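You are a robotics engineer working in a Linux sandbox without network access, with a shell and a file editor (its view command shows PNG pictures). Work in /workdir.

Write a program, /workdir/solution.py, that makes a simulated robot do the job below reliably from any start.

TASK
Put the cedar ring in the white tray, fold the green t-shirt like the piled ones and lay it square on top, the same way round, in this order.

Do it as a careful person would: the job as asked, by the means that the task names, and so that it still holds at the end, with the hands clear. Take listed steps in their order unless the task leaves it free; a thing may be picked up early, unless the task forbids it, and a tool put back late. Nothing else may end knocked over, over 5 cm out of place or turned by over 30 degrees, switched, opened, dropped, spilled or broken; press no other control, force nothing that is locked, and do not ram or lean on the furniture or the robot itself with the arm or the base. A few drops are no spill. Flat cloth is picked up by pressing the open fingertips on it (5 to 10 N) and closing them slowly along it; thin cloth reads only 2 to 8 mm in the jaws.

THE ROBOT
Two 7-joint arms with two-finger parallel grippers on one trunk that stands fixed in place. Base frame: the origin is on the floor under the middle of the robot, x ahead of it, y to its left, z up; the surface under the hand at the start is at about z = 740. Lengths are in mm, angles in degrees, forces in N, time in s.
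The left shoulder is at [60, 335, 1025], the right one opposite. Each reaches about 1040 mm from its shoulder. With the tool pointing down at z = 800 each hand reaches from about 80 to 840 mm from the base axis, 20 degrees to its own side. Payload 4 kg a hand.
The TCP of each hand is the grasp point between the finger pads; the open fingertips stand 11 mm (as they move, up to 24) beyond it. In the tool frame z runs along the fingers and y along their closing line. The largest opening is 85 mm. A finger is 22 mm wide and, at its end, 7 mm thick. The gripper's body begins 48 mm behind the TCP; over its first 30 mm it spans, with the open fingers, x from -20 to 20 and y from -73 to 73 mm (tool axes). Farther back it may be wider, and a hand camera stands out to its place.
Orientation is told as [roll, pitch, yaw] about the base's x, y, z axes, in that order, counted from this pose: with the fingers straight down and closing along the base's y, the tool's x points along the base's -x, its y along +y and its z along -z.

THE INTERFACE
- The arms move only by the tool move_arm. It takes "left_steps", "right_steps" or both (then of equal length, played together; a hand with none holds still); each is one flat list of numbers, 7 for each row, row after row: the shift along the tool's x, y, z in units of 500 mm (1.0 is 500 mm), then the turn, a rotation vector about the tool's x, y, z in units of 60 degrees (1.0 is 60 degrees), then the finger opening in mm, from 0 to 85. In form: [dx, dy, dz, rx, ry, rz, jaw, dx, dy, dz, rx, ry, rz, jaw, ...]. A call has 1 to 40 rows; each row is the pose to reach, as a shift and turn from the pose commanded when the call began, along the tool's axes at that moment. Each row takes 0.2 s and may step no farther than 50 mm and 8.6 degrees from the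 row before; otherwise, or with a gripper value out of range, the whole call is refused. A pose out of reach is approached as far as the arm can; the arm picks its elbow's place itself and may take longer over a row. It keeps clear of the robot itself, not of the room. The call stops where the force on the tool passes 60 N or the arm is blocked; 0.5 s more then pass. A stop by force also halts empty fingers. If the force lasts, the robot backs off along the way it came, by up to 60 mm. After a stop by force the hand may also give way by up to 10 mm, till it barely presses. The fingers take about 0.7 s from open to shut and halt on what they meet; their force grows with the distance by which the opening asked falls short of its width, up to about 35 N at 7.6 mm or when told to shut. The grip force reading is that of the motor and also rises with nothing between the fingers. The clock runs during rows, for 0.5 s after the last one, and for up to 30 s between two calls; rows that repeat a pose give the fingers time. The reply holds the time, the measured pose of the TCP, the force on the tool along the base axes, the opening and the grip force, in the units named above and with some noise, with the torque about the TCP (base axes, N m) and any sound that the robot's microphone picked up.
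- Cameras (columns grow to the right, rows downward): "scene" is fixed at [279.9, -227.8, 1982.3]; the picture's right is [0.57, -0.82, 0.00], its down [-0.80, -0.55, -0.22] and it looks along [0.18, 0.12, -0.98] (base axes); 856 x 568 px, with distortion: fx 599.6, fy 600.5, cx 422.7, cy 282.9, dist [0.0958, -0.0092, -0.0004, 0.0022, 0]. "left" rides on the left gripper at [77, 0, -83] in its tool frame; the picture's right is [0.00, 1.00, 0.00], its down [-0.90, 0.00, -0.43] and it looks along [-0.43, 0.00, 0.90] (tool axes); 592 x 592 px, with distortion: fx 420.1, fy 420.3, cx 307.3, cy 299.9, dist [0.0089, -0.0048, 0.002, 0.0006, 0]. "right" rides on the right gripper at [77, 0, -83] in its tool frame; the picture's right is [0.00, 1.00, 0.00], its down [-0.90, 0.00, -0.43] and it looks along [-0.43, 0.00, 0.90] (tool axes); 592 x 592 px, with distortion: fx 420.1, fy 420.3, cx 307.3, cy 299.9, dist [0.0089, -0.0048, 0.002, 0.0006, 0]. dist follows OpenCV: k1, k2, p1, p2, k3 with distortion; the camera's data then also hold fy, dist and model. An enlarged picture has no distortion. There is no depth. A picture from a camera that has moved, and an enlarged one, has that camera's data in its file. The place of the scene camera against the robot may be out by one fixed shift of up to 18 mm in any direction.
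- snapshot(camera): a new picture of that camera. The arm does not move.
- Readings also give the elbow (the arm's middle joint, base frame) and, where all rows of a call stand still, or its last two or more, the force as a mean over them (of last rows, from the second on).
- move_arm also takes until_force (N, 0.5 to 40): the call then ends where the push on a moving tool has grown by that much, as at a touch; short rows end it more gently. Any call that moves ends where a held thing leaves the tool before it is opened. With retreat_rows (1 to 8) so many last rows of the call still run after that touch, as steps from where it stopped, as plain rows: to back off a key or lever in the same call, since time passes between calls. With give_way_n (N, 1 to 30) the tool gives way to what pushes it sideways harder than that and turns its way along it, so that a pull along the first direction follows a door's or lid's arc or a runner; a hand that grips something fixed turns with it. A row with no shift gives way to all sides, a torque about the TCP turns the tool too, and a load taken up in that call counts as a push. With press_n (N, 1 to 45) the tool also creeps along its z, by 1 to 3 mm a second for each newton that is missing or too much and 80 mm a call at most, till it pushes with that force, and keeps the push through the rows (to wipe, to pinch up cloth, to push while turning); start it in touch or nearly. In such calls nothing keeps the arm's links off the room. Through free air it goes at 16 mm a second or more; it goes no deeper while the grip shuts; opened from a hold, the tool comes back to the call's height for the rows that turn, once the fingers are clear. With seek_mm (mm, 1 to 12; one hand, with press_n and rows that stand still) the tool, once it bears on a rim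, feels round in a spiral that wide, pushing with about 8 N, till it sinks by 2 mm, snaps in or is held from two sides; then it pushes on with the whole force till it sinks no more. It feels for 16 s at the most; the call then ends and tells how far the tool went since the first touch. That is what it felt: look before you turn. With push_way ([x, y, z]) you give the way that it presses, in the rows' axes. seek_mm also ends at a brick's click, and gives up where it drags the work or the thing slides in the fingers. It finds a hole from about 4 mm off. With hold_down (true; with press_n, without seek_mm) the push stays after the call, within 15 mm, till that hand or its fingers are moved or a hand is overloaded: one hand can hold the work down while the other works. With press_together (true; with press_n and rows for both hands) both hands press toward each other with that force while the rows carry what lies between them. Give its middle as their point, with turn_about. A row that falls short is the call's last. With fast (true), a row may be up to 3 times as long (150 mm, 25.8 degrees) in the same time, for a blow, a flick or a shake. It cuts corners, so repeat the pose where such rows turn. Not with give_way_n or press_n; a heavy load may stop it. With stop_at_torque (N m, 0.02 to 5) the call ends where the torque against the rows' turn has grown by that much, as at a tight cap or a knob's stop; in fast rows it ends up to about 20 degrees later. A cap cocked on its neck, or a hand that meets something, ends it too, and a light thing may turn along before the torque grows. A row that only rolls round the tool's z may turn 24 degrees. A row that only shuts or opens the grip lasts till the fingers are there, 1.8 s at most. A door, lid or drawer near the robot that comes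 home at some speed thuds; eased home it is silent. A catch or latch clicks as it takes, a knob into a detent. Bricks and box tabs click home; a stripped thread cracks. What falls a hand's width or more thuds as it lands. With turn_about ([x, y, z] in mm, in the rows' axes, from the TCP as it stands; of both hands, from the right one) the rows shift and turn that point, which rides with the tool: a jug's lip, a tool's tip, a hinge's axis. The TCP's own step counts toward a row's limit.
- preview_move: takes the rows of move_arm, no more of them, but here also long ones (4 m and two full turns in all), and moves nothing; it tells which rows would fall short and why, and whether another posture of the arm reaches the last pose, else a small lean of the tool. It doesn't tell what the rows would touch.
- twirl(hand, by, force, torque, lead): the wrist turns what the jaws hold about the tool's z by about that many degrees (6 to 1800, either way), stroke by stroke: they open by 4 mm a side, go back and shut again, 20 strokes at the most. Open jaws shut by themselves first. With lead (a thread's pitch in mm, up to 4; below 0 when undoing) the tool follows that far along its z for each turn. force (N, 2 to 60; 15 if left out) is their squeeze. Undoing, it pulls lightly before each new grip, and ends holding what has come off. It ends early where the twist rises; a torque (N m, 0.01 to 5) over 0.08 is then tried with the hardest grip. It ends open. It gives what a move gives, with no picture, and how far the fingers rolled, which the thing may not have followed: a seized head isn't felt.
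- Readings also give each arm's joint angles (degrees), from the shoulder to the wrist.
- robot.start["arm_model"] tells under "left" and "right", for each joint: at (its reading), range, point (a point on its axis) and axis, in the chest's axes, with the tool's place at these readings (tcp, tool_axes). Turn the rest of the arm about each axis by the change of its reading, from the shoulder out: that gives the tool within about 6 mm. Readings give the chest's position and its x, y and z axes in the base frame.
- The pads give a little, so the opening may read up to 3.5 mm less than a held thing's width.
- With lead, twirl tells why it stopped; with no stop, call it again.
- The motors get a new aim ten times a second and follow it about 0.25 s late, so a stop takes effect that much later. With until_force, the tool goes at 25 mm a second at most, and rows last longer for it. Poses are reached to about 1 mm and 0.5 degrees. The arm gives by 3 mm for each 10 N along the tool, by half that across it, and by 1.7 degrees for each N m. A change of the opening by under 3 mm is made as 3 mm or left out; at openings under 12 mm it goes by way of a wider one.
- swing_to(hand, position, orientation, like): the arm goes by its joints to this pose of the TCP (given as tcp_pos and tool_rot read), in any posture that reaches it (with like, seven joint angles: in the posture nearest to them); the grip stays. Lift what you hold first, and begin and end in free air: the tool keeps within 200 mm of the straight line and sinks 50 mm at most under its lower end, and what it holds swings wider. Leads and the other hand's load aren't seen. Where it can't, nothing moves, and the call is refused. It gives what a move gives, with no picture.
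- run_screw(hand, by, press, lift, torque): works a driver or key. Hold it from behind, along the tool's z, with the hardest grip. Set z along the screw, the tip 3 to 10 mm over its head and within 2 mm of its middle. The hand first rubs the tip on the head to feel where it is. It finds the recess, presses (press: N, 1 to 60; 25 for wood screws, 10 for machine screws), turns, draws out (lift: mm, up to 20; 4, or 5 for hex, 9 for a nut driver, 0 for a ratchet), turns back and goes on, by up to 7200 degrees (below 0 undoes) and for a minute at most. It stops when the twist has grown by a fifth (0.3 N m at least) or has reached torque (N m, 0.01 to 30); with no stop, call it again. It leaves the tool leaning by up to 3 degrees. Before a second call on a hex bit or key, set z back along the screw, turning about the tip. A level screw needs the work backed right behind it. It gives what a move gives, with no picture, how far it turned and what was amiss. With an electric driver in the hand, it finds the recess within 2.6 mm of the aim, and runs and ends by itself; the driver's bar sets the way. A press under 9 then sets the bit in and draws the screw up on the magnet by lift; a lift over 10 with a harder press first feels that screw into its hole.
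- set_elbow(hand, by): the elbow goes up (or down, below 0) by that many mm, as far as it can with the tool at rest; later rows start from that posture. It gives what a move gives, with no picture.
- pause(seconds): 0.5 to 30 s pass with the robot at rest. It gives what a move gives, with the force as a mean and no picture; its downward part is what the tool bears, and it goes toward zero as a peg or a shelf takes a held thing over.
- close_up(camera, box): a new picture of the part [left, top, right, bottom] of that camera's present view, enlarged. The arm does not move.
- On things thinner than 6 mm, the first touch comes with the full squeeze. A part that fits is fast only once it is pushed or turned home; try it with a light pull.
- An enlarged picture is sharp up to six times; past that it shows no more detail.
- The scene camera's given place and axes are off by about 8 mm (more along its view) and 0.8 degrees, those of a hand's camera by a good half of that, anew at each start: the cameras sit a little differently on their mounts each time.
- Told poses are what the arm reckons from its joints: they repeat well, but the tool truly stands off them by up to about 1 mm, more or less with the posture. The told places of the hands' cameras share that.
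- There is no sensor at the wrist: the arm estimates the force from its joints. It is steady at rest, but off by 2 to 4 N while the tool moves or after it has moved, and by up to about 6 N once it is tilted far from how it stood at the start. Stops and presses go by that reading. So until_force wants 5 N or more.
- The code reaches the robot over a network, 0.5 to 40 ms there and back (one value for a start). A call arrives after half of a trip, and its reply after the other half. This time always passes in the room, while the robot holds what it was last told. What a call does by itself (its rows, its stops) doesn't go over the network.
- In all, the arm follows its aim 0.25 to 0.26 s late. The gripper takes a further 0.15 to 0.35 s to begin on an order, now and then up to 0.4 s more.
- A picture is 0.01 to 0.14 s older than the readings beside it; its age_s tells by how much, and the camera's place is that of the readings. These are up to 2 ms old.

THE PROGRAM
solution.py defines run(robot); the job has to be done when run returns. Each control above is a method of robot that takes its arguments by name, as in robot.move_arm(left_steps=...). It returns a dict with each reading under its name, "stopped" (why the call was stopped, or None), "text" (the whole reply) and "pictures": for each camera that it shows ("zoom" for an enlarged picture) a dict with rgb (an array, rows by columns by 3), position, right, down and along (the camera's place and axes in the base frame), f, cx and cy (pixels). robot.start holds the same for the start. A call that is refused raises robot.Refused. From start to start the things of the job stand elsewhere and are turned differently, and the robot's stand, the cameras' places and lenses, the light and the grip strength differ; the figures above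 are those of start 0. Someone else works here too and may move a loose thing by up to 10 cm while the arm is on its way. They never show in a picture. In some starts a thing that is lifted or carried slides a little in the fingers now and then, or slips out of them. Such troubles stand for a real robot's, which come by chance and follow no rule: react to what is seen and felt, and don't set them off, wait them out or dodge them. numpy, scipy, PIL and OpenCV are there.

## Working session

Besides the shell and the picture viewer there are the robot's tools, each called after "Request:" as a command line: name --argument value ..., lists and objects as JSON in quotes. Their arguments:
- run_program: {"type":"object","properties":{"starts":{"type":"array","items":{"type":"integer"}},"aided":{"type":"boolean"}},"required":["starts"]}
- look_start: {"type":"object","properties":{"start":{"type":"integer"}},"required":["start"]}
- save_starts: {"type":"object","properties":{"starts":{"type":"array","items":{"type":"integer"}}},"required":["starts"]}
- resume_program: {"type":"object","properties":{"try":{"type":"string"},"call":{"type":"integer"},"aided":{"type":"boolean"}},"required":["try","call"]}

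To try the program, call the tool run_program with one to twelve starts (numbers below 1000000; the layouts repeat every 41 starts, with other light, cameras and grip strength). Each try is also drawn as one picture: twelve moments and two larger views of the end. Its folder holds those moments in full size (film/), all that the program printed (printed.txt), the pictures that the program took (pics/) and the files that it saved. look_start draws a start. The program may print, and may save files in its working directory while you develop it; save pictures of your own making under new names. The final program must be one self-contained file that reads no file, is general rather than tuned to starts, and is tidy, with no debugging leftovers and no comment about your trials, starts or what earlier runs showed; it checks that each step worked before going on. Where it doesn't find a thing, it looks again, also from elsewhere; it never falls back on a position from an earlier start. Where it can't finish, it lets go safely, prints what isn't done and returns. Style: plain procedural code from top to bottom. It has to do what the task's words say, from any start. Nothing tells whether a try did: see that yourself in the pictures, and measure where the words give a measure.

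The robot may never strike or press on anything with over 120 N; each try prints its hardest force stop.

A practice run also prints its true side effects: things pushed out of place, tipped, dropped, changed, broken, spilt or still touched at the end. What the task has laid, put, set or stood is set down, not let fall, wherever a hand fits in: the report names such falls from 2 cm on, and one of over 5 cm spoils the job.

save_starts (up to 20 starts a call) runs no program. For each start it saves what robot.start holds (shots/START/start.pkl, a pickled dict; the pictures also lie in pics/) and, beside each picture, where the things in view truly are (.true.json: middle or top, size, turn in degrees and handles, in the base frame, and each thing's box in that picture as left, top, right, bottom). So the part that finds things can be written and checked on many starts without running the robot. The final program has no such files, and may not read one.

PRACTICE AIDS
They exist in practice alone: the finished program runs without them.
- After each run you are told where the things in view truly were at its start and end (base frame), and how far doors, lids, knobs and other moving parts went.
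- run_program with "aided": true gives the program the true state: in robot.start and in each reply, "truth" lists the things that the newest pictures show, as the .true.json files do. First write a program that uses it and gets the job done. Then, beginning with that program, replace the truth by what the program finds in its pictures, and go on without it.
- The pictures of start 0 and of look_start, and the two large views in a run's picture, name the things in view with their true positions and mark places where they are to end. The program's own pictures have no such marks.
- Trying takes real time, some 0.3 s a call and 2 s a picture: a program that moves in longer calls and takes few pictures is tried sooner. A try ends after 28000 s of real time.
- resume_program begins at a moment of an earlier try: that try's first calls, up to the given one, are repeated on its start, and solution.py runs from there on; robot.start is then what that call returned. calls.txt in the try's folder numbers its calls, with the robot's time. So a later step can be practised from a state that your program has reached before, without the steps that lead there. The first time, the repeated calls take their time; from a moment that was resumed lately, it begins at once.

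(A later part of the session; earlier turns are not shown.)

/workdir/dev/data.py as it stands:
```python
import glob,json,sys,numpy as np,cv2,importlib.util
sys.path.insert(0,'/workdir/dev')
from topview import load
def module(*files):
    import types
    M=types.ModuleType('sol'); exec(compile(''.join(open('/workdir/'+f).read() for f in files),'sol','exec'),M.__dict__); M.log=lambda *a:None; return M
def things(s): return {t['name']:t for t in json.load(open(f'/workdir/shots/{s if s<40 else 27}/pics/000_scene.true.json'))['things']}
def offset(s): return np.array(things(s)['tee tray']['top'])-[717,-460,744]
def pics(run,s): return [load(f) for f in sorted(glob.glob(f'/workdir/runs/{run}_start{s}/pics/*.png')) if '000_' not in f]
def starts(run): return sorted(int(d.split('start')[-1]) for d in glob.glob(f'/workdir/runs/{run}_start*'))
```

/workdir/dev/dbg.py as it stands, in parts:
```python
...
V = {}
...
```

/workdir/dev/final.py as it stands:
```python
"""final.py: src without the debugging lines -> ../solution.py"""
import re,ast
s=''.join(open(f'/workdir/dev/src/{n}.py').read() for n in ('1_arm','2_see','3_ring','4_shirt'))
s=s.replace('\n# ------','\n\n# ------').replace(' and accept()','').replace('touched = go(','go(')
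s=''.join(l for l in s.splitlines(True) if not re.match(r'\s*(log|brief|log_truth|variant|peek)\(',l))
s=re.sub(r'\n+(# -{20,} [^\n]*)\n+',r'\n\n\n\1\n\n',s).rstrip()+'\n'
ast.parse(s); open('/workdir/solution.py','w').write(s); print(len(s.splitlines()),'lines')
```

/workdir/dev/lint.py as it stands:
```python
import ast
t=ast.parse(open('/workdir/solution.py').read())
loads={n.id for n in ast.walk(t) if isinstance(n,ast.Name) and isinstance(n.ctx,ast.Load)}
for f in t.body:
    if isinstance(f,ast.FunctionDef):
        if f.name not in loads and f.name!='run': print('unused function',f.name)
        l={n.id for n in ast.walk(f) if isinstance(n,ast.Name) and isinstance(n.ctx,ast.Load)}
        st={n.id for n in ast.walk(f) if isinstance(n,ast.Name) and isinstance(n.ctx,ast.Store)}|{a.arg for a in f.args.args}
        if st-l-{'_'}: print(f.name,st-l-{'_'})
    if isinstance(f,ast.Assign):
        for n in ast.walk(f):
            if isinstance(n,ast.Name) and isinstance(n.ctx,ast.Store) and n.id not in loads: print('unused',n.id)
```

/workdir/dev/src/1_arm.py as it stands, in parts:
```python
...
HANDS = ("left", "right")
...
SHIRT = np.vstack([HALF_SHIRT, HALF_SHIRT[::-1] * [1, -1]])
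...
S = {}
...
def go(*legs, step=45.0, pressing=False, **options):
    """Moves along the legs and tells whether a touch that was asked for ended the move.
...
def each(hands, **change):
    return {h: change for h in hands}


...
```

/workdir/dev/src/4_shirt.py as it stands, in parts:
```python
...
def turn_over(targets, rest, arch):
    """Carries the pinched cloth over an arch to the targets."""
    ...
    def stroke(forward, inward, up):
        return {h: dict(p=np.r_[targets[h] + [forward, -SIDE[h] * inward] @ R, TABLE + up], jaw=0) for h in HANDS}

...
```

```bash
cd /workdir && cat dev/src/1_arm.py dev/src/2_see.py
```

```text
"""Puts the cedar ring in the white tray, folds the green t-shirt and lays it on the pile.

Lengths are in mm and angles in degrees, in the base frame. The pose of a hand is
[x, y, z of the shut fingertips, yaw, lean along x, lean along y, opening].
"""
import re

import cv2
import numpy as np
from scipy.ndimage import uniform_filter1d
from scipy.spatial import cKDTree
from scipy.spatial.distance import cdist
from scipy.spatial.transform import Rotation as Rot

HANDS = ("left", "right")
SIDE = {"left": 1.0, "right": -1.0}
DOWN = np.diag([-1.0, 1.0, -1.0])
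UPPER_ARM, FOREARM, HAND_LENGTH, FINGER, REACH = 420.8, 314.4, 333.5, 24.0, 712.0
CAMERA_PLACE, CAMERA_TILT = np.array([77.0, 0.0, -83.0 - FINGER]), 25.4
TABLE, VIEW_HEIGHT = 740.0, 615.0
RING_WIDTH, RING_HEIGHT = 48.0, 16.0
MOST_STEPS = 40

# One half of the flat shirt, from the hem round the sleeve to the collar: [along, across].
HALF_SHIRT = np.array([[0, 158], [248, 160], [245, 200], [315, 238], [395, 137], [430, 60], [438, 52], [427, 30]], float)
SHIRT = np.vstack([HALF_SHIRT, HALF_SHIRT[::-1] * [1, -1]])
HEM_WIDTH, NECK_ASIDE = 2 * SHIRT[0, 1], 3.0

# What is known at the moment: the robot, its last reply, the hands' poses and what has been seen.
S = {}


class Trouble(Exception):
    """A step did not go as planned."""


# ---------------------------------------------------------------- geometry

def length(v):
    return float(np.linalg.norm(v))


def unit(v):
    return np.asarray(v, float) / (length(v) + 1e-9)


def heading(v):
    return np.degrees(np.arctan2(v[1], v[0]))


def way(angle):
    return np.array([np.cos(np.radians(angle)), np.sin(np.radians(angle))])


def frame(angle):
    return np.array([way(angle), way(angle + 90)])


def wrap(angle, period=360.0):
    return (angle + period / 2) % period - period / 2


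def arccos(value):
    return np.degrees(np.arccos(np.clip(value, -1, 1)))


def tool_axes(yaw, lean):
    tilt = cv2.Rodrigues(np.radians([lean[1], -lean[0], 0.0]))[0]
    return tilt @ cv2.Rodrigues(np.radians([0.0, 0.0, yaw]))[0] @ DOWN


def axes(pose):
    return tool_axes(pose[3], pose[4:6])


def tcp(pose):
    return pose[:3] - FINGER * axes(pose)[:, 2]


def drawn_back(jaw):
    """How far the open fingertips stand behind the shut ones."""
    return 13.0 * (jaw / 85.0) ** 2


# ---------------------------------------------------------------- reach of the arms

def shoulder(hand):
    return np.array([60.0, 335.0 * SIDE[hand], 1025.0])


def bearing(hand, xy):
    return heading(xy[:2] - shoulder(hand)[:2])


def posture(hand, pose):
    """Bearing, shoulder, elbow and wrist angles of the elbow-up arm, and the wrist's distance."""
    along = axes(pose)[:, 2]
    d = pose[:3] - HAND_LENGTH * along - shoulder(hand)
    span = min(length(d), UPPER_ARM + FOREARM - 1)
    elbow = 180 - arccos((UPPER_ARM ** 2 + FOREARM ** 2 - span ** 2) / (2 * UPPER_ARM * FOREARM))
    upper = arccos(unit(d)[2]) - arccos((UPPER_ARM ** 2 + span ** 2 - FOREARM ** 2) / (2 * UPPER_ARM * span))
    rise, run_out = way(upper + elbow)
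    return heading(d), upper, elbow, arccos(np.r_[run_out * unit(d[:2]), rise] @ along), length(d)


def overreach(hand, pose):
    """1 where the pose is too far for the arm, -1 where it is too near, else 0."""
    *_, wrist, far = posture(hand, pose)
    return 1 if far > REACH or wrist > 110 else -1 if far < 262 else 0


def reachable(hand, pose):
    """The pose, leaned from or toward the shoulder as far as the arm needs."""
    pose = np.array(pose, float)
    stretched = way(bearing(hand, pose)) * arccos(unit(shoulder(hand) - pose[:3])[2])
    for _ in range(120):
        excess = overreach(hand, pose)
        if not excess or length(stretched - pose[4:6]) < 1:
            break
        pose[4:6] += excess * unit(stretched - pose[4:6])
    return pose


def elbow_place(hand, pose):
    out, upper, *_ = posture(hand, pose)
    return shoulder(hand) + UPPER_ARM * np.r_[way(upper)[1] * way(out), way(upper)[0]]


def arm_line(hand, pose):
    """Points along the middle of the arm, from the shoulder to the gripper."""
    along = axes(pose)[:, 2]
    joints = [shoulder(hand), elbow_place(hand, pose), pose[:3] - HAND_LENGTH * along, pose[:3] - 94 * along]
    return np.vstack([np.linspace(a, b, 12) for a, b in zip(joints, joints[1:])])


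def clearance(poses):
    return cdist(*[arm_line(h, poses[h]) for h in HANDS]).min() if len(poses) == 2 else np.inf


def feasible(poses):
    """The poses within reach, with the wrists leaned apart where the arms come close."""
    poses = {h: reachable(h, q) for h, q in poses.items()}
    for _ in range(20):
        if clearance(poses) > 125:
            break
        poses = {h: reachable(h, q - [0, 0, 0, 0, 0, 1.5 * SIDE[h], 0]) for h, q in poses.items()}
    return poses


def grip_pose(hand, point, closing, camera_out=0.0):
    """A pose with both fingertips level, closing along that heading or as near to it as the reach allows.

    The camera stands away from the shoulder, or about camera_out degrees further round to the hand's own side.
    """
    out = bearing(hand, point)
    liked = out + 180 + SIDE[hand] * camera_out
    wanted = liked + wrap(closing + 90 - liked, 180)
    for share in np.linspace(0, 1, 7):
        yaw = wanted + share * wrap(out - wanted, 180)
        for lean in np.arange(0, 26 + 30 * share, 2.0):
            pose = np.r_[point, yaw, lean * way(out + wrap(yaw - out, 180)), 0.0]
            if overreach(hand, pose) <= 0:
                return pose
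    raise Trouble(f"the {hand} hand does not reach the place")


def level_pair(points, yaw):
    """Poses on the table with level fingertips, leaned as little as the reach and the other arm allow."""
    choices = [[q for q in (np.r_[points[h], TABLE, yaw, -lean * way(yaw), 0.0] for lean in range(-12, 52, 3)) if not overreach(h, q)] for h in HANDS]
    pairs = [dict(left=left, right=right) for left in choices[0] for right in choices[1]]
    if not pairs:
        raise Trouble("the hands do not reach the cloth")
    return max(pairs, key=lambda poses: (min(clearance(poses), 127), -sum(length(q[4:6]) for q in poses.values())))


# ---------------------------------------------------------------- moving

def note(reply, hands):
    """Keeps the reply, and takes these hands' poses from its readings."""
    S["reply"] = reply
    for h in hands:
        R = Rot.from_euler("xyz", reply[h + "_tool_rot"], degrees=True).as_matrix() @ DOWN
        lean = unit(R[:2, 2]) * arccos(-R[2, 2])
        yaw = -heading((tool_axes(0.0, lean).T @ R)[:2, 0])
        S[h] = np.r_[reply[h + "_tcp_pos"] + FINGER * R[:, 2], S[h][3] + wrap(yaw - S[h][3]), lean, S[h][6]]


def opening(hand):
    return S["reply"][hand + "_opening"]


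def row(hand, pose):
    R = axes(S[hand])
    turn = Rot.from_matrix(R.T @ axes(pose)).as_rotvec(degrees=True)
    return np.r_[R.T @ (tcp(pose) - tcp(S[hand])) / 500.0, turn / 60.0, pose[6]].tolist()


def between(now, aim, step, least=1):
    """Poses from now to aim for the hands together, each within one row of the one before."""
    shift = max(length(aim[h][:3] - now[h][:3]) for h in aim)
    turn = max(length(aim[h][3:6] - now[h][3:6]) for h in aim)
    n = max(least, int(np.ceil(max(shift / step, turn / 8.0) - 1e-6)))
    return [{h: np.r_[(now[h] + (aim[h] - now[h]) * k / n)[:6], aim[h][6]] for h in aim} for k in range(1, n + 1)]


def go(*legs, step=45.0, pressing=False, **options):
    """Moves along the legs and tells whether a touch that was asked for ended the move.

    A leg is {hand: {p, by, yaw, lean or jaw: value}}, with its own "step" or least "rows" if wanted.
    """
    hands = [h for h in HANDS if any(h in leg for leg in legs)]
    path = [{h: S[h] for h in hands}]
    for leg in legs:
        aim = {h: path[-1][h].copy() for h in hands}
        for h in hands:
            change = leg.get(h, {})
            for key, part in (("p", slice(0, 3)), ("yaw", 3), ("lean", slice(4, 6)), ("jaw", 6)):
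                aim[h][part] = change.get(key, aim[h][part])
            aim[h][:3] += change.get("by", 0.0)
        for poses in between(path[-1], aim, leg.get("step", step), leg.get("rows", 1)):
            path += between(path[-1], feasible(poses), 46.0)
    path = path[1:]
    while path:
        path[:1] = between({h: S[h] for h in hands}, path[0], 47.0)
        part = path[:40]
        reply = S["robot"].move_arm(**{h + "_steps": [v for poses in part for v in row(h, poses[h])] for h in hands}, **options)
        gaps = [max(length(reply[h + "_tcp_pos"] - tcp(poses[h])) for h in hands) for poses in part]
        short = [int(re.search(r"\d+", reply[key])[0]) for key in reply if "out of reach" in key]
        done = min(short) if short and gaps[-1] > 15 else len(part)
        fault = reply["stopped"] or ("a pose is out of reach" if short and gaps[done - 1] > 15 else None)
        log("reach", [(key, reply[key]) for key in reply if "out of reach" in key]) if short else None
        S.update(part[done - 1])
        note(reply, hands if fault or not pressing else ())
        if fault and "as much as was asked" in fault:
            return True
        if fault:
            log("!!", fault, [reply[h + "_joint angles"] for h in HANDS], {h: S[h].round().tolist() for h in hands})
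            raise Trouble(fault)
        path = path[done:]
    return False


def each(hands, **change):
    return {h: change for h in hands}


def still(hands, rows=2):
    return {**each(hands), "rows": rows}


def at(pose, up=0.0, jaw=None):
    return dict(p=pose[:3] + [0, 0, up], yaw=pose[3], lean=pose[4:6], jaw=pose[6] if jaw is None else jaw)


def swing(hand, pose):
    """Goes to the pose by the joints, with the elbow up."""
    out, upper, elbow, wrist, _ = posture(hand, pose)
    like = np.array([-SIDE[hand] * out, upper, 0.0, elbow, 0.0, wrist, SIDE[hand] * (180 + out - pose[3])])
    angles = Rot.from_matrix(axes(pose) @ DOWN.T).as_euler("xyz", degrees=True)
    reply = S["robot"].swing_to(hand=hand, position=tcp(pose).tolist(), orientation=angles.tolist(), like=like.tolist())
    S[hand] = np.r_[pose[:6], S[hand][6]]
    note(reply, [hand])
    log("swing", hand, reply[hand + "_joint angles"])


def rest_pose(hand):
    return np.array([400.0, 380.0 * SIDE[hand], TABLE + 316, 180.0, 0.0, 0.0, 85.0])


def untwist():
    """Brings an elbow that has drifted sideways back up."""
    for h in HANDS:
        if length(S["reply"][h + "_elbow"] - elbow_place(h, S[h])) > 80:
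            swing(h, S[h])


def pinch(poses, jaw, press=8.0, least=1.2):
    """Presses the open fingertips on the cloth and shuts them on at least that thickness; wider after setbacks."""
    jaw += 6 * min(S["setbacks"], 3)
    sink, S["pinched"] = dict.fromkeys(poses, 0.0), poses

    def leg(gap, up):
        return {h: at(q, up + abs(axes(q)[2, :2]) @ [4, gap / 2] - drawn_back(gap) - sink[h], gap) for h, q in poses.items()}

    go(leg(jaw, 130), leg(jaw, 25), still(poses))
    free = {h: S["reply"][h + "_force"][2] for h in poses}
    go({**leg(jaw, 10), "step": 15}, {**leg(jaw, 0), "step": 5}, still(poses), pressing=True)
    brief("touch", poses)
    for h in poses:
        sink[h] = np.clip(0.4 * (press + free[h] - S["reply"][h + "_force"][2]), -3.0, 4.0)
    go(leg(jaw, 0), leg(0.45 * jaw, 0), leg(0, 0), still(poses, 1), pressing=True)
    brief("shut %s" % np.round(list(sink.values()), 1), poses)
    check_hold(poses, least)


def check_hold(hands, least=1.2):
    if any(opening(h) < least for h in hands):
        raise Trouble("the cloth is not in the fingers")


def let_go(hands, jaw=30.0, *ways_out):
    go({**each(hands, jaw=jaw), "rows": 2}, *[{**each(hands, by=by), "step": 15} for by in (*ways_out, [0, 0, 30])], each(hands, by=[0, 0, 100]))


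def holds(hand):
    return S[hand][6] == 0 and opening(hand) > 1.2


def back_off(hands=HANDS):
    """Opens these hands and lifts them clear."""
    for _ in range(3):
        try:
            go({**{h: dict(jaw=min(max(opening(h), S[h][6]) + 28, 85)) for h in hands}, "rows": 2},
               {h: dict(p=np.r_[S[h][:2], max(S[h][2], TABLE + 200)]) for h in hands}, step=25)
            return
        except Trouble as trouble:
            print("Setback:", trouble)


def feel(hand, pose, jaw, above, below):
    """Lowers the open fingertips through the pose till they touch, and gives the height of what they met."""
    go({hand: at(pose, above, jaw)}, still([hand]))
    if not go({hand: at(pose, -below, jaw)}, step=5, until_force=6):
        raise Trouble("nothing is felt under the hand")
    return S[hand][2] + drawn_back(jaw)

# ---------------------------------------------------------------- seeing

def project(picture, points):
    d = points - picture["position"]
    x, y = (d @ picture[axis] / (d @ picture["along"]) for axis in ("right", "down"))
    k1, k2, p1, p2, k3 = picture.get("dist", np.zeros(5))
    r2 = x * x + y * y
    gain = 1 + r2 * (k1 + r2 * (k2 + r2 * k3))
    column = picture["cx"] + picture["f"] * (x * gain + 2 * p1 * x * y + p2 * (r2 + 2 * x * x))
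    line = picture["cy"] + picture.get("fy", picture["f"]) * (y * gain + 2 * p2 * x * y + p1 * (r2 + 2 * y * y))
    return column.astype(np.float32), line.astype(np.float32)


def top_view(picture, z):
    """The picture laid on the level plane at height z: each pixel's place, and its colour against the table's.

    Brightness, red over green and green over blue are logarithms, so the light and the camera's cast drop out.
    """
    ticks = np.linspace(-0.8, 0.8, 600) * (picture["position"][2] - z)
    places = np.dstack(np.meshgrid(ticks, ticks, indexing="ij")) + picture["position"][:2]
    pixels = project(picture, np.dstack([places, np.full(places.shape[:2], z)]))
    rgb = cv2.remap(picture["rgb"], *pixels, cv2.INTER_LINEAR)
    rim = (np.minimum(*pixels) < 5) | (np.maximum(*pixels) > len(picture["rgb"]) - 6)
    logs = np.log(cv2.GaussianBlur(rgb.astype(np.float32), (0, 0), 1.0) + 4)
    colours = np.dstack([logs.mean(2), -np.diff(logs, axis=2)])
    key = picture["camera"] + " wood"
    if key not in S:
        light, red, yellow = colours.transpose(2, 0, 1)
        S[key] = np.median(colours[(light > np.median(light)) & (abs(red - 0.2) < 0.12) & (abs(yellow - 0.3) < 0.14)], axis=0)
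    light, red, yellow = (colours - S[key]).transpose(2, 0, 1)
    return dict(places=places, pixel=ticks[1] - ticks[0], light=light, rim=rim,
                wood=(abs(red) < 0.07) & (abs(yellow) < 0.09) & (light > -0.55),
                green=((red < -0.27) & (yellow > -0.2)) | ((red < 0.08) & (yellow > 0.3)),
                print=(yellow > 0.2) & (red > -0.3) & (red < 0.12),
                orange=(yellow > 0.3) & (red > 0.12) & (red < 0.2 + 0.4 * yellow),
                cedar=(red > 0.22) & (yellow < 0.9 * red) & (red < 0.62),
                white=(red < -0.05) & (red > -0.25) & (yellow < -0.08) & (light > -0.15))


def outlines(view, colour, least):
    """The outlines of the patches of that colour that are wider than least and wholly in view, the largest first."""
    size = max(1, round(least / view["pixel"] / 2)) * 2 + 1
    mask = cv2.morphologyEx(view[colour].astype(np.uint8), cv2.MORPH_OPEN, cv2.getStructuringElement(cv2.MORPH_ELLIPSE, (size, size)))
    found = sorted(cv2.findContours(mask, cv2.RETR_EXTERNAL, cv2.CHAIN_APPROX_NONE)[0], key=cv2.contourArea, reverse=True)
    return [view["places"][c[:, 0, 1], c[:, 0, 0]] for c in found if len(c) > 20 and not view["rim"][c[:, 0, 1], c[:, 0, 0]].any()]


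def area(outline):
    return cv2.contourArea(outline.astype(np.float32))


def centroid(outline):
    m = cv2.moments(outline.astype(np.float32))
    return np.array([m["m10"], m["m01"]]) / m["m00"]


def rectangle(outline):
    """Middle, size and angle of the least rectangle round the outline; its first side is the one nearest to x."""
    angle = wrap(cv2.minAreaRect(outline.astype(np.float32))[2], 90)
    own = outline @ frame(angle).T
    return (own.min(0) + own.max(0)) / 2 @ frame(angle), np.ptp(own, axis=0), angle


def resample(outline, step):
    closed = np.vstack([outline, outline[:1]])
    run_length = np.r_[0, np.cumsum(np.linalg.norm(np.diff(closed, axis=0), axis=1))]
    return np.column_stack([np.interp(np.arange(0, run_length[-1], step), run_length, v) for v in closed.T])


def snapshot(hand):
    """A picture from that hand, with the camera's place corrected by what is known of its error."""
    reply = S["robot"].snapshot(camera=hand)
    log_truth(reply)
    picture = dict(reply["pictures"][hand], camera=hand)
    error = S.get(hand + " error", np.zeros(2)) * (0.5 + 0.5 * (picture["position"][2] - TABLE) / VIEW_HEIGHT)
    picture["position"] = picture["position"] - error @ [picture["right"], picture["down"]]
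    return picture


def look_down(hand, xy, yaw=180.0):
    """A picture from straight above xy, with the other hand out of the way."""
    lean = -CAMERA_TILT * way(yaw)
    place = np.r_[xy, TABLE + VIEW_HEIGHT] - tool_axes(yaw, lean) @ CAMERA_PLACE
    go({h: dict(p=place, yaw=yaw, lean=lean, jaw=85) if h == hand else at(rest_pose(h)) for h in HANDS})
    untwist()
    return snapshot(hand)


def shirt_in(picture, z=TABLE + 4):
    found = [o for o in outlines(top_view(picture, z), "green", 4) if area(o) > 8000]
    return resample(found[0], 2.0) if found else None


def ring_in(picture):
    """The middle of the ring's underside; its height follows from how large the ring looks."""
    view, eye = top_view(picture, TABLE), picture["position"]
    for outline in outlines(view, "cedar", 6):
        narrow, wide = sorted(cv2.minAreaRect(outline.astype(np.float32))[1])
        middle = centroid(outline)
        top = eye[2] + (TABLE - eye[2]) * RING_WIDTH / narrow
        round_enough = wide < 1.3 * narrow and 0.7 < area(outline) / (narrow * wide) < 0.86
        if round_enough and abs(top - TABLE) < 130 and S["front"] < middle[0] < S["back"]:
            z = np.clip(top, TABLE + RING_HEIGHT, TABLE + 80) - RING_HEIGHT / 2
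            return eye + (np.r_[middle, TABLE] - eye) * (eye[2] - z) / (eye[2] - TABLE) - [0, 0, RING_HEIGHT / 2]
    return None


def tray_in(picture):
    view = top_view(picture, TABLE + 30)
    view["white"] &= (view["places"][..., 0] > S["front"]) & (view["places"][..., 0] < S["back"])
    for outline in outlines(view, "white", 60):
        middle, size, angle = rectangle(outline)
        if size.min() > 150 and size.max() < 350 and area(outline) > 0.8 * size.prod():
            return dict(middle=middle, size=size, angle=angle)
    return None


def pile_in(picture):
    """The top shirt of the pile; its angle is the heading of the end where the collar's seams show."""
    view = top_view(picture, S["pile top"])
    for outline in outlines(view, "orange", 10):
        middle, size, angle = rectangle(outline)
        if size.min() > 150 and size.max() < 300 and area(outline) > 0.85 * size.prod():
            own = (view["places"] - middle) @ frame(angle).T / size
            seams = abs(view["light"] - cv2.GaussianBlur(view["light"], (0, 0), 3.0))
            ends = [seams[(abs(own[..., 0] - end) < 0.13) & (abs(own[..., 1]) < 0.3)].mean() for end in (0.3, -0.3)]
            log("pile", middle, size, angle, np.array(ends) * 1000)
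            return dict(middle=middle, size=size, angle=angle + 180 * np.argmax(ends))
    return None


def free_run(ticks, share, start):
    """The ends of the stretch round start in which the share of free table stays high."""
    blocked = np.r_[ticks[0], ticks[share < 0.75], ticks[-1]]
    return blocked[blocked < start].max(), blocked[blocked > start].min()


def measure_table(picture, heap):
    """Finds the front, the back and the middle line of the free part of the table round the heap."""
    view = top_view(picture, TABLE)
    x, y = view["places"][:, 0, 0], view["places"][0, :, 1]
    free = view["wood"] | (np.linalg.norm(view["places"] - centroid(heap), axis=2) < np.ptp(heap, axis=0).max() * 0.7)
    middle = centroid(heap)
    S["front"], S["back"] = free_run(x, free[:, abs(y - middle[1]) < 200].mean(1), middle[0])
    S["middle"] = np.mean(free_run(y, free[(x > middle[0]) & (x < S["back"])].mean(0), middle[1]))
    log("table", S["front"], S["back"], S["middle"])


def camera_error(pictures):
    """The camera's sideways error, from two pictures that it took at one place, turned differently."""
    seen = [centroid(shirt_in(p)) for p in pictures]
    turned = [np.array([p["right"], p["down"]]).T[:2] for p in pictures]
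    return np.linalg.solve(turned[0] - turned[1], seen[0] - seen[1])


def print_in(picture, outline, z):
    """The middle of the shirt's print, if that shows."""
    view = top_view(picture, z)
    spots = [p for p in view["places"][view["print"]] if cv2.pointPolygonTest(outline.astype(np.float32), tuple(p), True) > 8]
    return np.mean(spots, axis=0) if len(spots) * view["pixel"] ** 2 > 300 else None


def see_shirt():
    """The shirt's outline and the middle of its print."""
    for aside in (0, 300, -300):
        picture = look_down("left" if aside >= 0 else "right", [S["front"] + 150, S["middle"] + aside])
        outline = shirt_in(picture)
        if outline is not None:
            return outline, print_in(picture, outline, TABLE + 4)
    raise Trouble("the shirt is not in sight")


def fit(model, outline, headings):
    """Lays the model on the outline, starting from each heading; gives the least mean gap, its origin and its heading."""
    model, tree, results = resample(model, 6.0), cKDTree(outline), []
    for angle in headings:
        origin = outline.mean(0) - model.mean(0) @ frame(angle)
        for k in range(30):
            gaps, nearest = tree.query(model @ frame(angle) + origin)
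            weights = 1 / (1 + (gaps / max(4.0, 40.0 - 2 * k)) ** 2)
            own, seen = np.average(model, 0, weights), np.average(outline[nearest], 0, weights)
            H = ((model - own) * weights[:, None]).T @ (outline[nearest] - seen)
            angle = heading([H[0, 0] + H[1, 1], H[0, 1] - H[1, 0]])
            origin = seen - own @ frame(angle)
        gaps = np.minimum(cdist(model @ frame(angle) + origin, outline), 25)
        results.append(((gaps.min(0).mean() + gaps.min(1).mean()) / 2, origin, angle % 360))
    return min(results, key=lambda result: result[0])


def half_width():
    """How far from the shirt's middle line its sides are folded."""
    return S["packet"][1] / 2 - 1


def fit_folded(outline):
    """The best fit of a shirt that has its collar toward the robot and none, one or both of its sides folded in."""
    limits = ((np.inf, np.inf), (np.inf, half_width()), (half_width(), half_width()))
    models = [np.clip(resample(SHIRT, 2.0), [0, -right], [np.inf, left]) for right, left in limits]
    return min((fit(model, outline, [180]) for model in models), key=lambda result: result[0])


def corners(outline):
    """Indices of the places where the outline turns sharply outward."""
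    before, after = outline - np.roll(outline, 15, axis=0), np.roll(outline, -15, axis=0) - outline
    turn = wrap(heading(after.T) - heading(before.T)) * np.sign(cv2.contourArea(outline.astype(np.float32), True))
    return [i for i in np.flatnonzero(turn > 40) if turn[i] >= np.take(turn, range(i - 14, i + 15), mode="wrap").max()]


def bulk(outline):
    """The places that lie deepest inside the outline."""
    low = outline.min(0) - 10
    inside = cv2.fillPoly(np.zeros(np.int32(np.ptp(outline, axis=0))[::-1] + 20, np.uint8), [np.int32(outline - low)], 1)
    depth = cv2.distanceTransform(inside, cv2.DIST_L2, 5).T
    return np.argwhere(depth > 0.8 * depth.max()) + low


def loose_end(outline):
    """The part of the outline that stands out farthest from the bulk of the heap."""
    return outline[uniform_filter1d(cKDTree(bulk(outline)).query(outline)[0], 35, mode="wrap").argmax()]


def hem_of(outline):
    """The two ends of the best straight edge that is as long as the hem and has the sides running off squarely."""
    best, points = None, corners(outline)
    for i in points:
        for j in points:
            edge = np.take(outline, range(i, i + (j - i) % len(outline) + 1), axis=0, mode="wrap")
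            width = length(edge[-1] - edge[0])
            if not 250 < width < 345 or 2.0 * len(edge) > 1.25 * width:
                continue
            bow = abs((edge - edge[0]) @ way(heading(edge[-1] - edge[0]) + 90)).max()
            sides = [outline[(i - 45) % len(outline)] - edge[0], outline[(j + 45) % len(outline)] - edge[-1]]
            skew = [abs(side @ unit(edge[-1] - edge[0])) + 90 - length(side) for side in sides]
            cost = bow + 0.5 * abs(width - HEM_WIDTH) + 0.5 * min(skew) + 0.2 * max(skew)
            log("hem?", edge[0], edge[-1], width, bow, np.array(skew), cost)
            if cost < 50 and (best is None or cost < best[0]):
                best = cost, edge[0], edge[-1]
    return best and best[1:]


def edge_at(own, axis, place, sign, band=8.0):
    """The outermost reach of the outline along one axis, at a place on the other."""
    off = abs(own[:, 1 - axis] - place)
    return sign * np.max(sign * own[off < off.min() + band, axis])


def is_packet(outline, mark, slack=0.0):
    """Whether the shirt lies as a neat oblong of the pile's size, with its chest up and its collar away from the robot."""
    middle, size, angle = rectangle(outline)
    own = (outline - middle) @ frame(angle).T
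    bulges = [size[k] / 2 - np.median([side * edge_at(own, k, t * size[1 - k], side, 3) for t in np.linspace(-0.4, 0.4, 17)])
              for k in (0, 1) for side in (1, -1)]
    if mark is None or max(abs(size - S["packet"])) > 18 + slack or area(outline) < 0.85 * size.prod() or max(bulges) > 15:
        return False
    along, across = frame(angle) @ (mark - middle)
    return along < -15 and abs(across) < 20 and abs(angle) < 25
```

```bash
cd /workdir && cat dev/src/3_ring.py; ls; ls runs 2>/dev/null | tail; diff dev/src_026/4_shirt.py dev/src/4_shirt.py | head -120
```

```text
# ---------------------------------------------------------------- the table and the ring

def survey():
    """Finds the shirt and the free part of the table, and measures the left camera's error on the way."""
    for h in HANDS[::-1]:
        swing(h, rest_pose(h))
    for hand, xy in (("left", (420, 50)), ("left", (500, 350)), ("right", (500, -300))):
        heap = shirt_in(look_down(hand, xy))
        if heap is not None:
            break
    else:
        raise Trouble("the shirt is not in sight")
    above = centroid(heap) - [60, 0]
    S["left error"] = camera_error([look_down("left", above, yaw) for yaw in (90.0, 180.0)])
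    picture = snapshot("left")
    measure_table(picture, shirt_in(picture))
    S["spot"] = handover_spot(picture)
    log("error", S["left error"], "spot", S["spot"])


def handover_spot(picture):
    """A bare place on the table, as near to both shoulders as there is one."""
    view = top_view(picture, TABLE)
    bare = cv2.morphologyEx(view["wood"].astype(np.uint8), cv2.MORPH_CLOSE, np.ones((5, 5)))
    places = view["places"][cv2.distanceTransform(bare, cv2.DIST_L2, 5) * view["pixel"] > 80]
    if not len(places):
        raise Trouble("the table has no bare place")
    return places[cdist(places, [shoulder(h)[:2] for h in HANDS]).max(1).argmin()]


def find(name, finder, first):
    """Looks down on the stretch of the table first mm left of its middle, then on the others, till the finder sees its thing."""
    for forward in (130, 260):
        for aside in sorted((440, 0, -440), key=lambda a: abs(a - first)):
            thing = finder(look_down("left" if aside >= 0 else "right", [S["front"] + forward, S["middle"] + aside]))
            if thing is not None:
                return thing
    raise Trouble(f"the {name} is not in sight")


def lies_in(tray, point):
    return bool(np.all(abs(frame(tray["angle"]) @ (point[:2] - tray["middle"])) < tray["size"] / 2 - 20))


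def nearest_hand(point):
    return min(HANDS, key=lambda h: length(point[:2] - shoulder(h)[:2]))


def take_ring(hand, ring):
    """Follows the ring from close above, feels for what it lies on and grips it; gives that height."""
    for _ in range(4):
        pose = grip_pose(hand, ring, 90)
        go({hand: at(pose, 150, 85)}, {hand: at(pose, 50, 85)}, still([hand]))
        seen = ring_in(snapshot(hand))
        if seen is None:
            raise Trouble("the ring is no longer there")
        moved, ring = length((seen - ring)[:2]), seen
        if moved < 20:
            break
    ground = feel(hand, grip_pose(hand, ring, 90), 72, 25, 30)
    brief("ground %.1f ring %s" % (ground, ring.round()), [hand])
    go({hand: dict(p=np.r_[S[hand][:2], ground + 3 - drawn_back(RING_WIDTH)])}, {hand: dict(jaw=0)})
    brief("ring", [hand])
    if abs(opening(hand) - RING_WIDTH) > 5:
        raise Trouble("the ring is not in the fingers")
    return ground


def set_ring_down(hand, way_points, height):
    """Carries the ring at that height and lowers it at the last point till it touches."""
    poses = [grip_pose(hand, np.r_[xy, height], 90) for xy in way_points]
    go({hand: dict(p=np.r_[S[hand][:2], height])}, *[{hand: at(q)} for q in poses], {hand: at(poses[-1], TABLE + 25 - height)}, still([hand]), step=35)
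    touched = go({hand: at(poses[-1], TABLE - 12 - height)}, step=5, until_force=6)
    brief("set %s" % touched, [hand])
    go({hand: dict(jaw=70), "rows": 2}, {hand: dict(by=[0, 0, 150])})


def put_ring_in_tray():
    """Where one hand does not reach both the ring and the tray, the ring changes hands on the table."""
    tray, aside = find("tray", tray_in, -440), 440
    for _ in range(8):
        try:
            ring = find("ring", ring_in, aside)
            aside, hand = ring[1] - S["middle"], nearest_hand(tray["middle"])
            direct = length((ring - shoulder(hand))[:2]) < 700 or nearest_hand(ring) == hand
            log("ring at", ring, direct)
            if direct:
                tray = find("tray", tray_in, tray["middle"][1] - S["middle"])
                if lies_in(tray, ring):
                    return
            else:
                hand = nearest_hand(ring)
            go({h: at(rest_pose(h)) for h in HANDS if h != hand})
            ground = take_ring(hand, ring)
            if direct:
                set_ring_down(hand, [tray["middle"] - [25, 0]], TABLE + 80)
            else:
                set_ring_down(hand, [[S["front"] + 85, ring[1] - SIDE[hand] * 150], S["spot"]], ground + 20)
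            aside = S[hand][1] - S["middle"]
        except Trouble as trouble:
            log("trouble", trouble)
            print("Setback:", trouble)
            for h in HANDS:
                if holds(h) and S[h][2] > TABLE + 55:
                    set_ring_down(h, [S["spot"]], S[h][2])
            back_off()
    raise Trouble("the ring is not in the tray")


def measure_pile():
    """Feels how high the pile is and measures its top shirt, whose rounded edges reach a little beyond its face."""
    S["pile top"] = TABLE + 40
    middle = find("pile", pile_in, 440)["middle"]
    hand = nearest_hand(middle)
    pose = grip_pose(hand, np.r_[middle, TABLE], 90)
    go({hand: at(pose, 200, 40)})
    S["pile top"] = feel(hand, pose, 40, 100, 0)
    log("pile top", S["pile top"])
    go({hand: at(pose, 200, 40)})
    S["pile"] = find("pile", pile_in, middle[1] - S["middle"])
    S["packet"] = S["pile"]["size"] + [12, 10]
    if abs(S["pile"]["angle"]) > 45:
        raise Trouble("the pile is turned too far for the arms")


dev
pics
runs
shots
solution.py
start0
032_start13
032_start14
032_start2
032_start23
032_start3
032_start4
032_start6
032_start7
032_start8
032_start9
24,26c24,25
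< def draw_out(outline):
<     """Lays the heap out by its loosest end."""
<     tip = loose_end(outline)
---
> def draw_out(outline, tip):
>     """Lays the shirt out by one of its tips."""
138c137,138
<     if hem:
---
>     by_hem, by_tips = before.get("by_hem", 0) * (misfit >= 11), before.get("by_tips", 0)
>     if hem and by_hem < 2:
143c143
<         elif misfit < 11:
---
>         elif misfit < 11 and (mark is not None or np.ptp(outline @ way(angle)) > 370):
148,151c148,154
<         return dict(corner=lay_by_hem(outline, left, right, turned))
<     if tips is not None and before.get("count", 0) < 3:
<         return dict(tips=lay_by_tips(outline, tips), count=before.get("count", 0) + 1)
<     draw_out(outline)
---
>         return dict(corner=lay_by_hem(outline, left, right, turned), by_hem=by_hem + (not turned))
>     if hem:
>         draw_out(outline, outline[cdist(outline, hem).min(1).argmax()])
>     elif tips is not None and by_tips < 3:
>         return dict(tips=lay_by_tips(outline, tips), by_tips=by_tips + 1)
>     else:
>         draw_out(outline, loose_end(outline))
158c161
<     """Carries the pinched cloth over an arch to the targets, lets it go and brushes the pinched edge flat."""
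---
>     """Carries the pinched cloth over an arch to the targets."""
165d167
<     onward = unit(sum(target - S[h][:2] for h, target in targets.items()))
169d170
<     let_go(HANDS, 26, [0, 0, 5], np.r_[22 * onward, 4])
183c184,186
<     turn_over({h: [u, side * min(2 * half_width() + 6 - side * v, side * v)] @ R + origin for h, (u, v) in points.items()}, 14, 0.375)
---
>     crease = half_width() + 3 + side * NECK_ASIDE
>     turn_over({h: [u, side * min(2 * crease - side * v, side * v)] @ R + origin for h, (u, v) in points.items()}, 14, 0.375)
>     let_go(HANDS, 26, [0, 0, 5], np.r_[-22 * side * R[1], 4])
191c194
<     short_of_hem = np.clip(size[0] + 30 - 2 * S["packet"][0], 5, 30)
---
>     short_of_hem = np.clip(size[0] + V["short"] - 2 * S["packet"][0], 15, V["short"])
200c203,212
<     turn_over(targets, 18, 0.27)
---
>     turn_over(targets, 18, V["arch"])
> 
>     def stroke(forward, inward, up):
>         return {h: dict(p=np.r_[targets[h] + [forward, -SIDE[h] * inward] @ R, TABLE + up], jaw=0) for h in HANDS}
> 
>     go({**each(HANDS, jaw=26), "rows": 2}, {**each(HANDS, by=[0, 0, 45]), "step": 15})
>     peek()
>     for inward, up, far in V["strokes"]:
>         go({**stroke(-45, inward, 60), "rows": 4, "step": 25}, stroke(-45, inward, up), stroke(far, inward, up - 6), stroke(far, inward, 60), step=12)
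>     go(each(HANDS, by=[0, 0, 100]))
254c266
<     for _ in range(V["steps"]):
---
>     for _ in range(MOST_STEPS):
264c276
<             elif S["setbacks"] < 4 and misfit < 11 and mark is None and abs(angle - 180) < 15:
---
>             elif S["setbacks"] < 4 and misfit < (13 if folded else 11) and mark is None and abs(angle - 180) < 15:
```

```bash
cd /workdir && ls runs/031_start13; grep -n "stroke" runs/031_start13/*.py 2>/dev/null | head; cat dev/res.py
```

```text
calls.txt
film
film.png
log.txt
pics
printed.txt
solution.py
950:    def stroke(forward, inward, up):
955:    go({**stroke(-45, V["in"], 60), "rows": 4}, stroke(-45, V["in"], V["z0"]), stroke(20, 0, V["z1"]), stroke(20, 0, 60), {**stroke(0, 0, 160), "step": 45}, step=12)
"""res.py RUNS [starts]: every look at the shirt on the pile, with the program's measures (no log needed)"""
from data import *
from mont import mont
M=module('dev/src/1_arm.py','dev/src/2_see.py'); ims=[];ls=[]
for run in sys.argv[1].split(','):
  for s in (map(int,sys.argv[2].split(',')) if len(sys.argv)>2 and sys.argv[2]!='-' else starts(run)):
    M.S.clear(); off=offset(s%41); M.S['pile top']=782
    F=[f for f in sorted(glob.glob(f'/workdir/runs/{run}_start{s}/pics/*_left.png')) if '000_' not in f]
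    p=load(F[0]); p['camera']='left'; M.top_view(p,744); pile=None; fresh=False
    for f in F[4:]:
        p=load(f); p['camera']='left'
        if p['position'][2]<1250 or p['position'][1]-off[1]<350: continue
        o=M.shirt_in(p,797)
        if o is None or M.centroid(o)[1]-off[1]<350:
            q=M.pile_in(p)
            if q: pile=q; fresh=True; M.S.setdefault('packet',q['size']+[12,10])
            continue
        if not fresh: continue
        fresh=False
        own=(o-pile['middle'])@M.frame(pile['angle']).T; mark=M.print_in(p,o,812); c,size,a=M.rectangle(own)
        misses=np.r_[own.max(0),-own.min(0)]-np.tile(M.S['packet']/2,2)
        mid,sz,an=M.rectangle(o); ow=(o-mid)@M.frame(an).T
        bul=[sz[k]/2-np.median([sd*M.edge_at(ow,k,t*sz[1-k],sd,3) for t in np.linspace(-.4,.4,17)]) for k in (0,1) for sd in (1,-1)]
        ok=M.is_packet(o,mark) and max(abs(misses))<20 and abs(a)<8
        print(run,s,f[-12:-9],'size',size.round(),'want',M.S['packet'].round(),'mid',c.round(),'ang %.0f'%a,'miss',misses.round(),'fill %.2f'%(M.area(o)/size.prod()),'bulge',np.round(bul),'mark',None if mark is None else (M.frame(an)@(mark-mid)).round(),'OK' if ok else 'REJECT')
        t=np.linspace(150,-150,260); G=np.dstack(np.meshgrid(t,t,indexing='ij'))+pile['middle']
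        pic=cv2.remap(p['rgb'],*M.project(p,np.dstack([G,np.full((260,260),800)])),cv2.INTER_CUBIC)[...,::-1].astype(np.float32)
        ims.append(np.clip(pic*125/np.median(pic[70:190,70:190,1]),0,255).astype(np.uint8)); ls.append(f'{s}'+('' if ok else ' rej'))
mont(ims,'t.png',int(sys.argv[4]) if len(sys.argv)>4 else 7,int(sys.argv[3]) if len(sys.argv)>3 else 240,ls)
```

```bash
cd /workdir && sed -n 930,960p runs/031_start13/solution.py; tail -22 runs/031_start13/solution.py
```

```text
    turn_over({h: [u, side * min(2 * half_width() + 6 - side * v, side * v)] @ R + origin for h, (u, v) in points.items()}, 14, 0.375)
    let_go(HANDS, 26, [0, 0, 5], np.r_[-22 * side * R[1], 4])


def fold_collar(outline):
    """Folds the near end of the strip over by its shoulders, flaps and all, so that the pile's length remains."""
    middle, size, angle = rectangle(outline)
    R = frame(angle)
    own = (outline - middle) @ R.T
    short_of_hem = np.clip(size[0] + V["short"] - 2 * S["packet"][0], 15, V["short"])
    poses, targets = {}, {}
    for h in HANDS:
        across = sum(edge_at(own, 1, 60 - size[0] / 2, side) for side in (1, -1)) / 2 + SIDE[h] * (half_width() - 22)
        point = [edge_at(own, 0, across, -1, 3) + 15, across] @ R + middle
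        poses[h] = grip_pose(h, np.r_[point, TABLE], angle, 70)
        targets[h] = [edge_at(own, 0, 0, 1, 60) - short_of_hem, across] @ R + middle
    log("strip", middle, size, angle)
    pinch(poses, 44, press=12)
    turn_over(targets, 18, 0.27)

    def stroke(forward, inward, up):
        return {h: dict(p=np.r_[targets[h] + [forward, -SIDE[h] * inward] @ R, TABLE + up], jaw=0) for h in HANDS}

    go({**each(HANDS, jaw=26), "rows": 2}, {**each(HANDS, by=[0, 0, 45]), "step": 15})
    peek()
    go({**stroke(-45, V["in"], 60), "rows": 4}, stroke(-45, V["in"], V["z0"]), stroke(20, 0, V["z1"]), stroke(20, 0, 60), {**stroke(0, 0, 160), "step": 45}, step=12)


# ---------------------------------------------------------------- stacking

def stack(outline):


def which(start):
    d = {(523, 148): 0, (413, 203): 1, (431, 160): 2, (491, 390): 3, (466, 420): 4, (435, 326): 5, (444, 122): 6, (427, 336): 7, (494, 360): 8, (404, 219): 9, (441, 318): 10, (417, 194): 11, (407, 213): 12, (502, 209): 13, (414, 199): 14, (438, 141): 15, (516, 383): 16, (450, 429): 17, (447, 310): 18, (438, 137): 19, (500, 406): 20, (430, 332): 21, (426, 173): 22, (459, 292): 23, (486, 242): 24, (481, 253): 25, (492, 232): 26, (428, 168): 27, (411, 206): 28, (408, 212): 29, (421, 185): 30, (424, 177): 31, (508, 192): 32, (409, 209): 33, (499, 379): 34, (402, 223): 35, (530, 324): 36, (415, 197): 37, (417, 193): 38, (424, 181): 39}
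    p = start["left_tcp_pos"]
    return d[min(d, key=lambda k: abs(k[0] - p[0]) + abs(k[1] - p[1]))]


DEFAULT = dict(reject=0)
A, B, C = {"in": 4, "z0": 33, "z1": 27, "short": 44}, {"in": 4, "z0": 36, "z1": 30, "short": 52}, {"in": 4, "z0": 33, "z1": 27, "short": 52}


def accept():
    return True


def variant(robot):
    global MOST_STEPS
    MOST_STEPS = 10
    V.update(DEFAULT)
    V.update([A, B, C][{13: 0, 23: 0, 6: 0, 7: 0, 14: 1, 9: 1, 2: 1, 3: 1}.get(which(robot.start), 2)])
    log("variant", V)
```

```bash
cd /workdir && cp -r dev/src dev/src_032 && python - <<'E'
p='dev/src/4_shirt.py'; s=open(p).read()
s=s.replace('''    """Folds the near end of the strip over by its shoulders, flaps and all, so that the pile's length remains."""''','''    """Folds the near end of the strip over by its shoulders, so that the pile's length remains, and strokes the shoulders flat."""''')
s=s.replace('size[0] + V["short"] - 2 * S["packet"][0], 15, V["short"])','size[0] + 44 - 2 * S["packet"][0], 15, 44)')
s=s.replace('turn_over(targets, 18, V["arch"])','turn_over(targets, 18, 0.27)')
s=s.replace('''    for inward, up, far in V["strokes"]:
        go({**stroke(-45, inward, 60), "rows": 4, "step": 25}, stroke(-45, inward, up), stroke(far, inward, up - 6), stroke(far, inward, 60), step=12)
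    go(each(HANDS, by=[0, 0, 100]))
''','''    go({**stroke(-45, 4, 60), "rows": 4}, stroke(-45, 4, 33), stroke(20, 0, 27), stroke(20, 0, 60), {**stroke(0, 0, 160), "step": 45}, step=12)
''')
open(p,'w').write(s)
p='dev/src/1_arm.py'; s=open(p).read()
s=s.replace('2 * SHIRT[0, 1], 3.0','2 * SHIRT[0, 1], 2.0')
open(p,'w').write(s)
E
cat > dev/var.py <<'E'


def accept():
    return True


def variant(robot):
    global MOST_STEPS
    MOST_STEPS = 14
E
grep -n 'V\[' dev/src/*.py; python dev/final.py && python dev/lint.py; cd dev && timeout 500 python m7.py 13 3 8 | tail -20
```

```text
989 lines
13 [0. 0. 0.]
  time 268 98
3 [-100.  100.    0.]
  time 267 98
8 [ 50. 150.   0.]
  time 266 97
```

```bash
cd /workdir && python dev/final.py && md5sum solution.py && grep -nE "log\(|brief|peek|variant|V\[" solution.py; python -c "
import ast;ast.parse(open('solution.py').read())"; cp solution.py dev/final_033.py
```

```text
989 lines
5c8416aa2f6c1335735a7f070634bfae  solution.py
346:    logs = np.log(cv2.GaussianBlur(rgb.astype(np.float32), (0, 0), 1.0) + 4)
```

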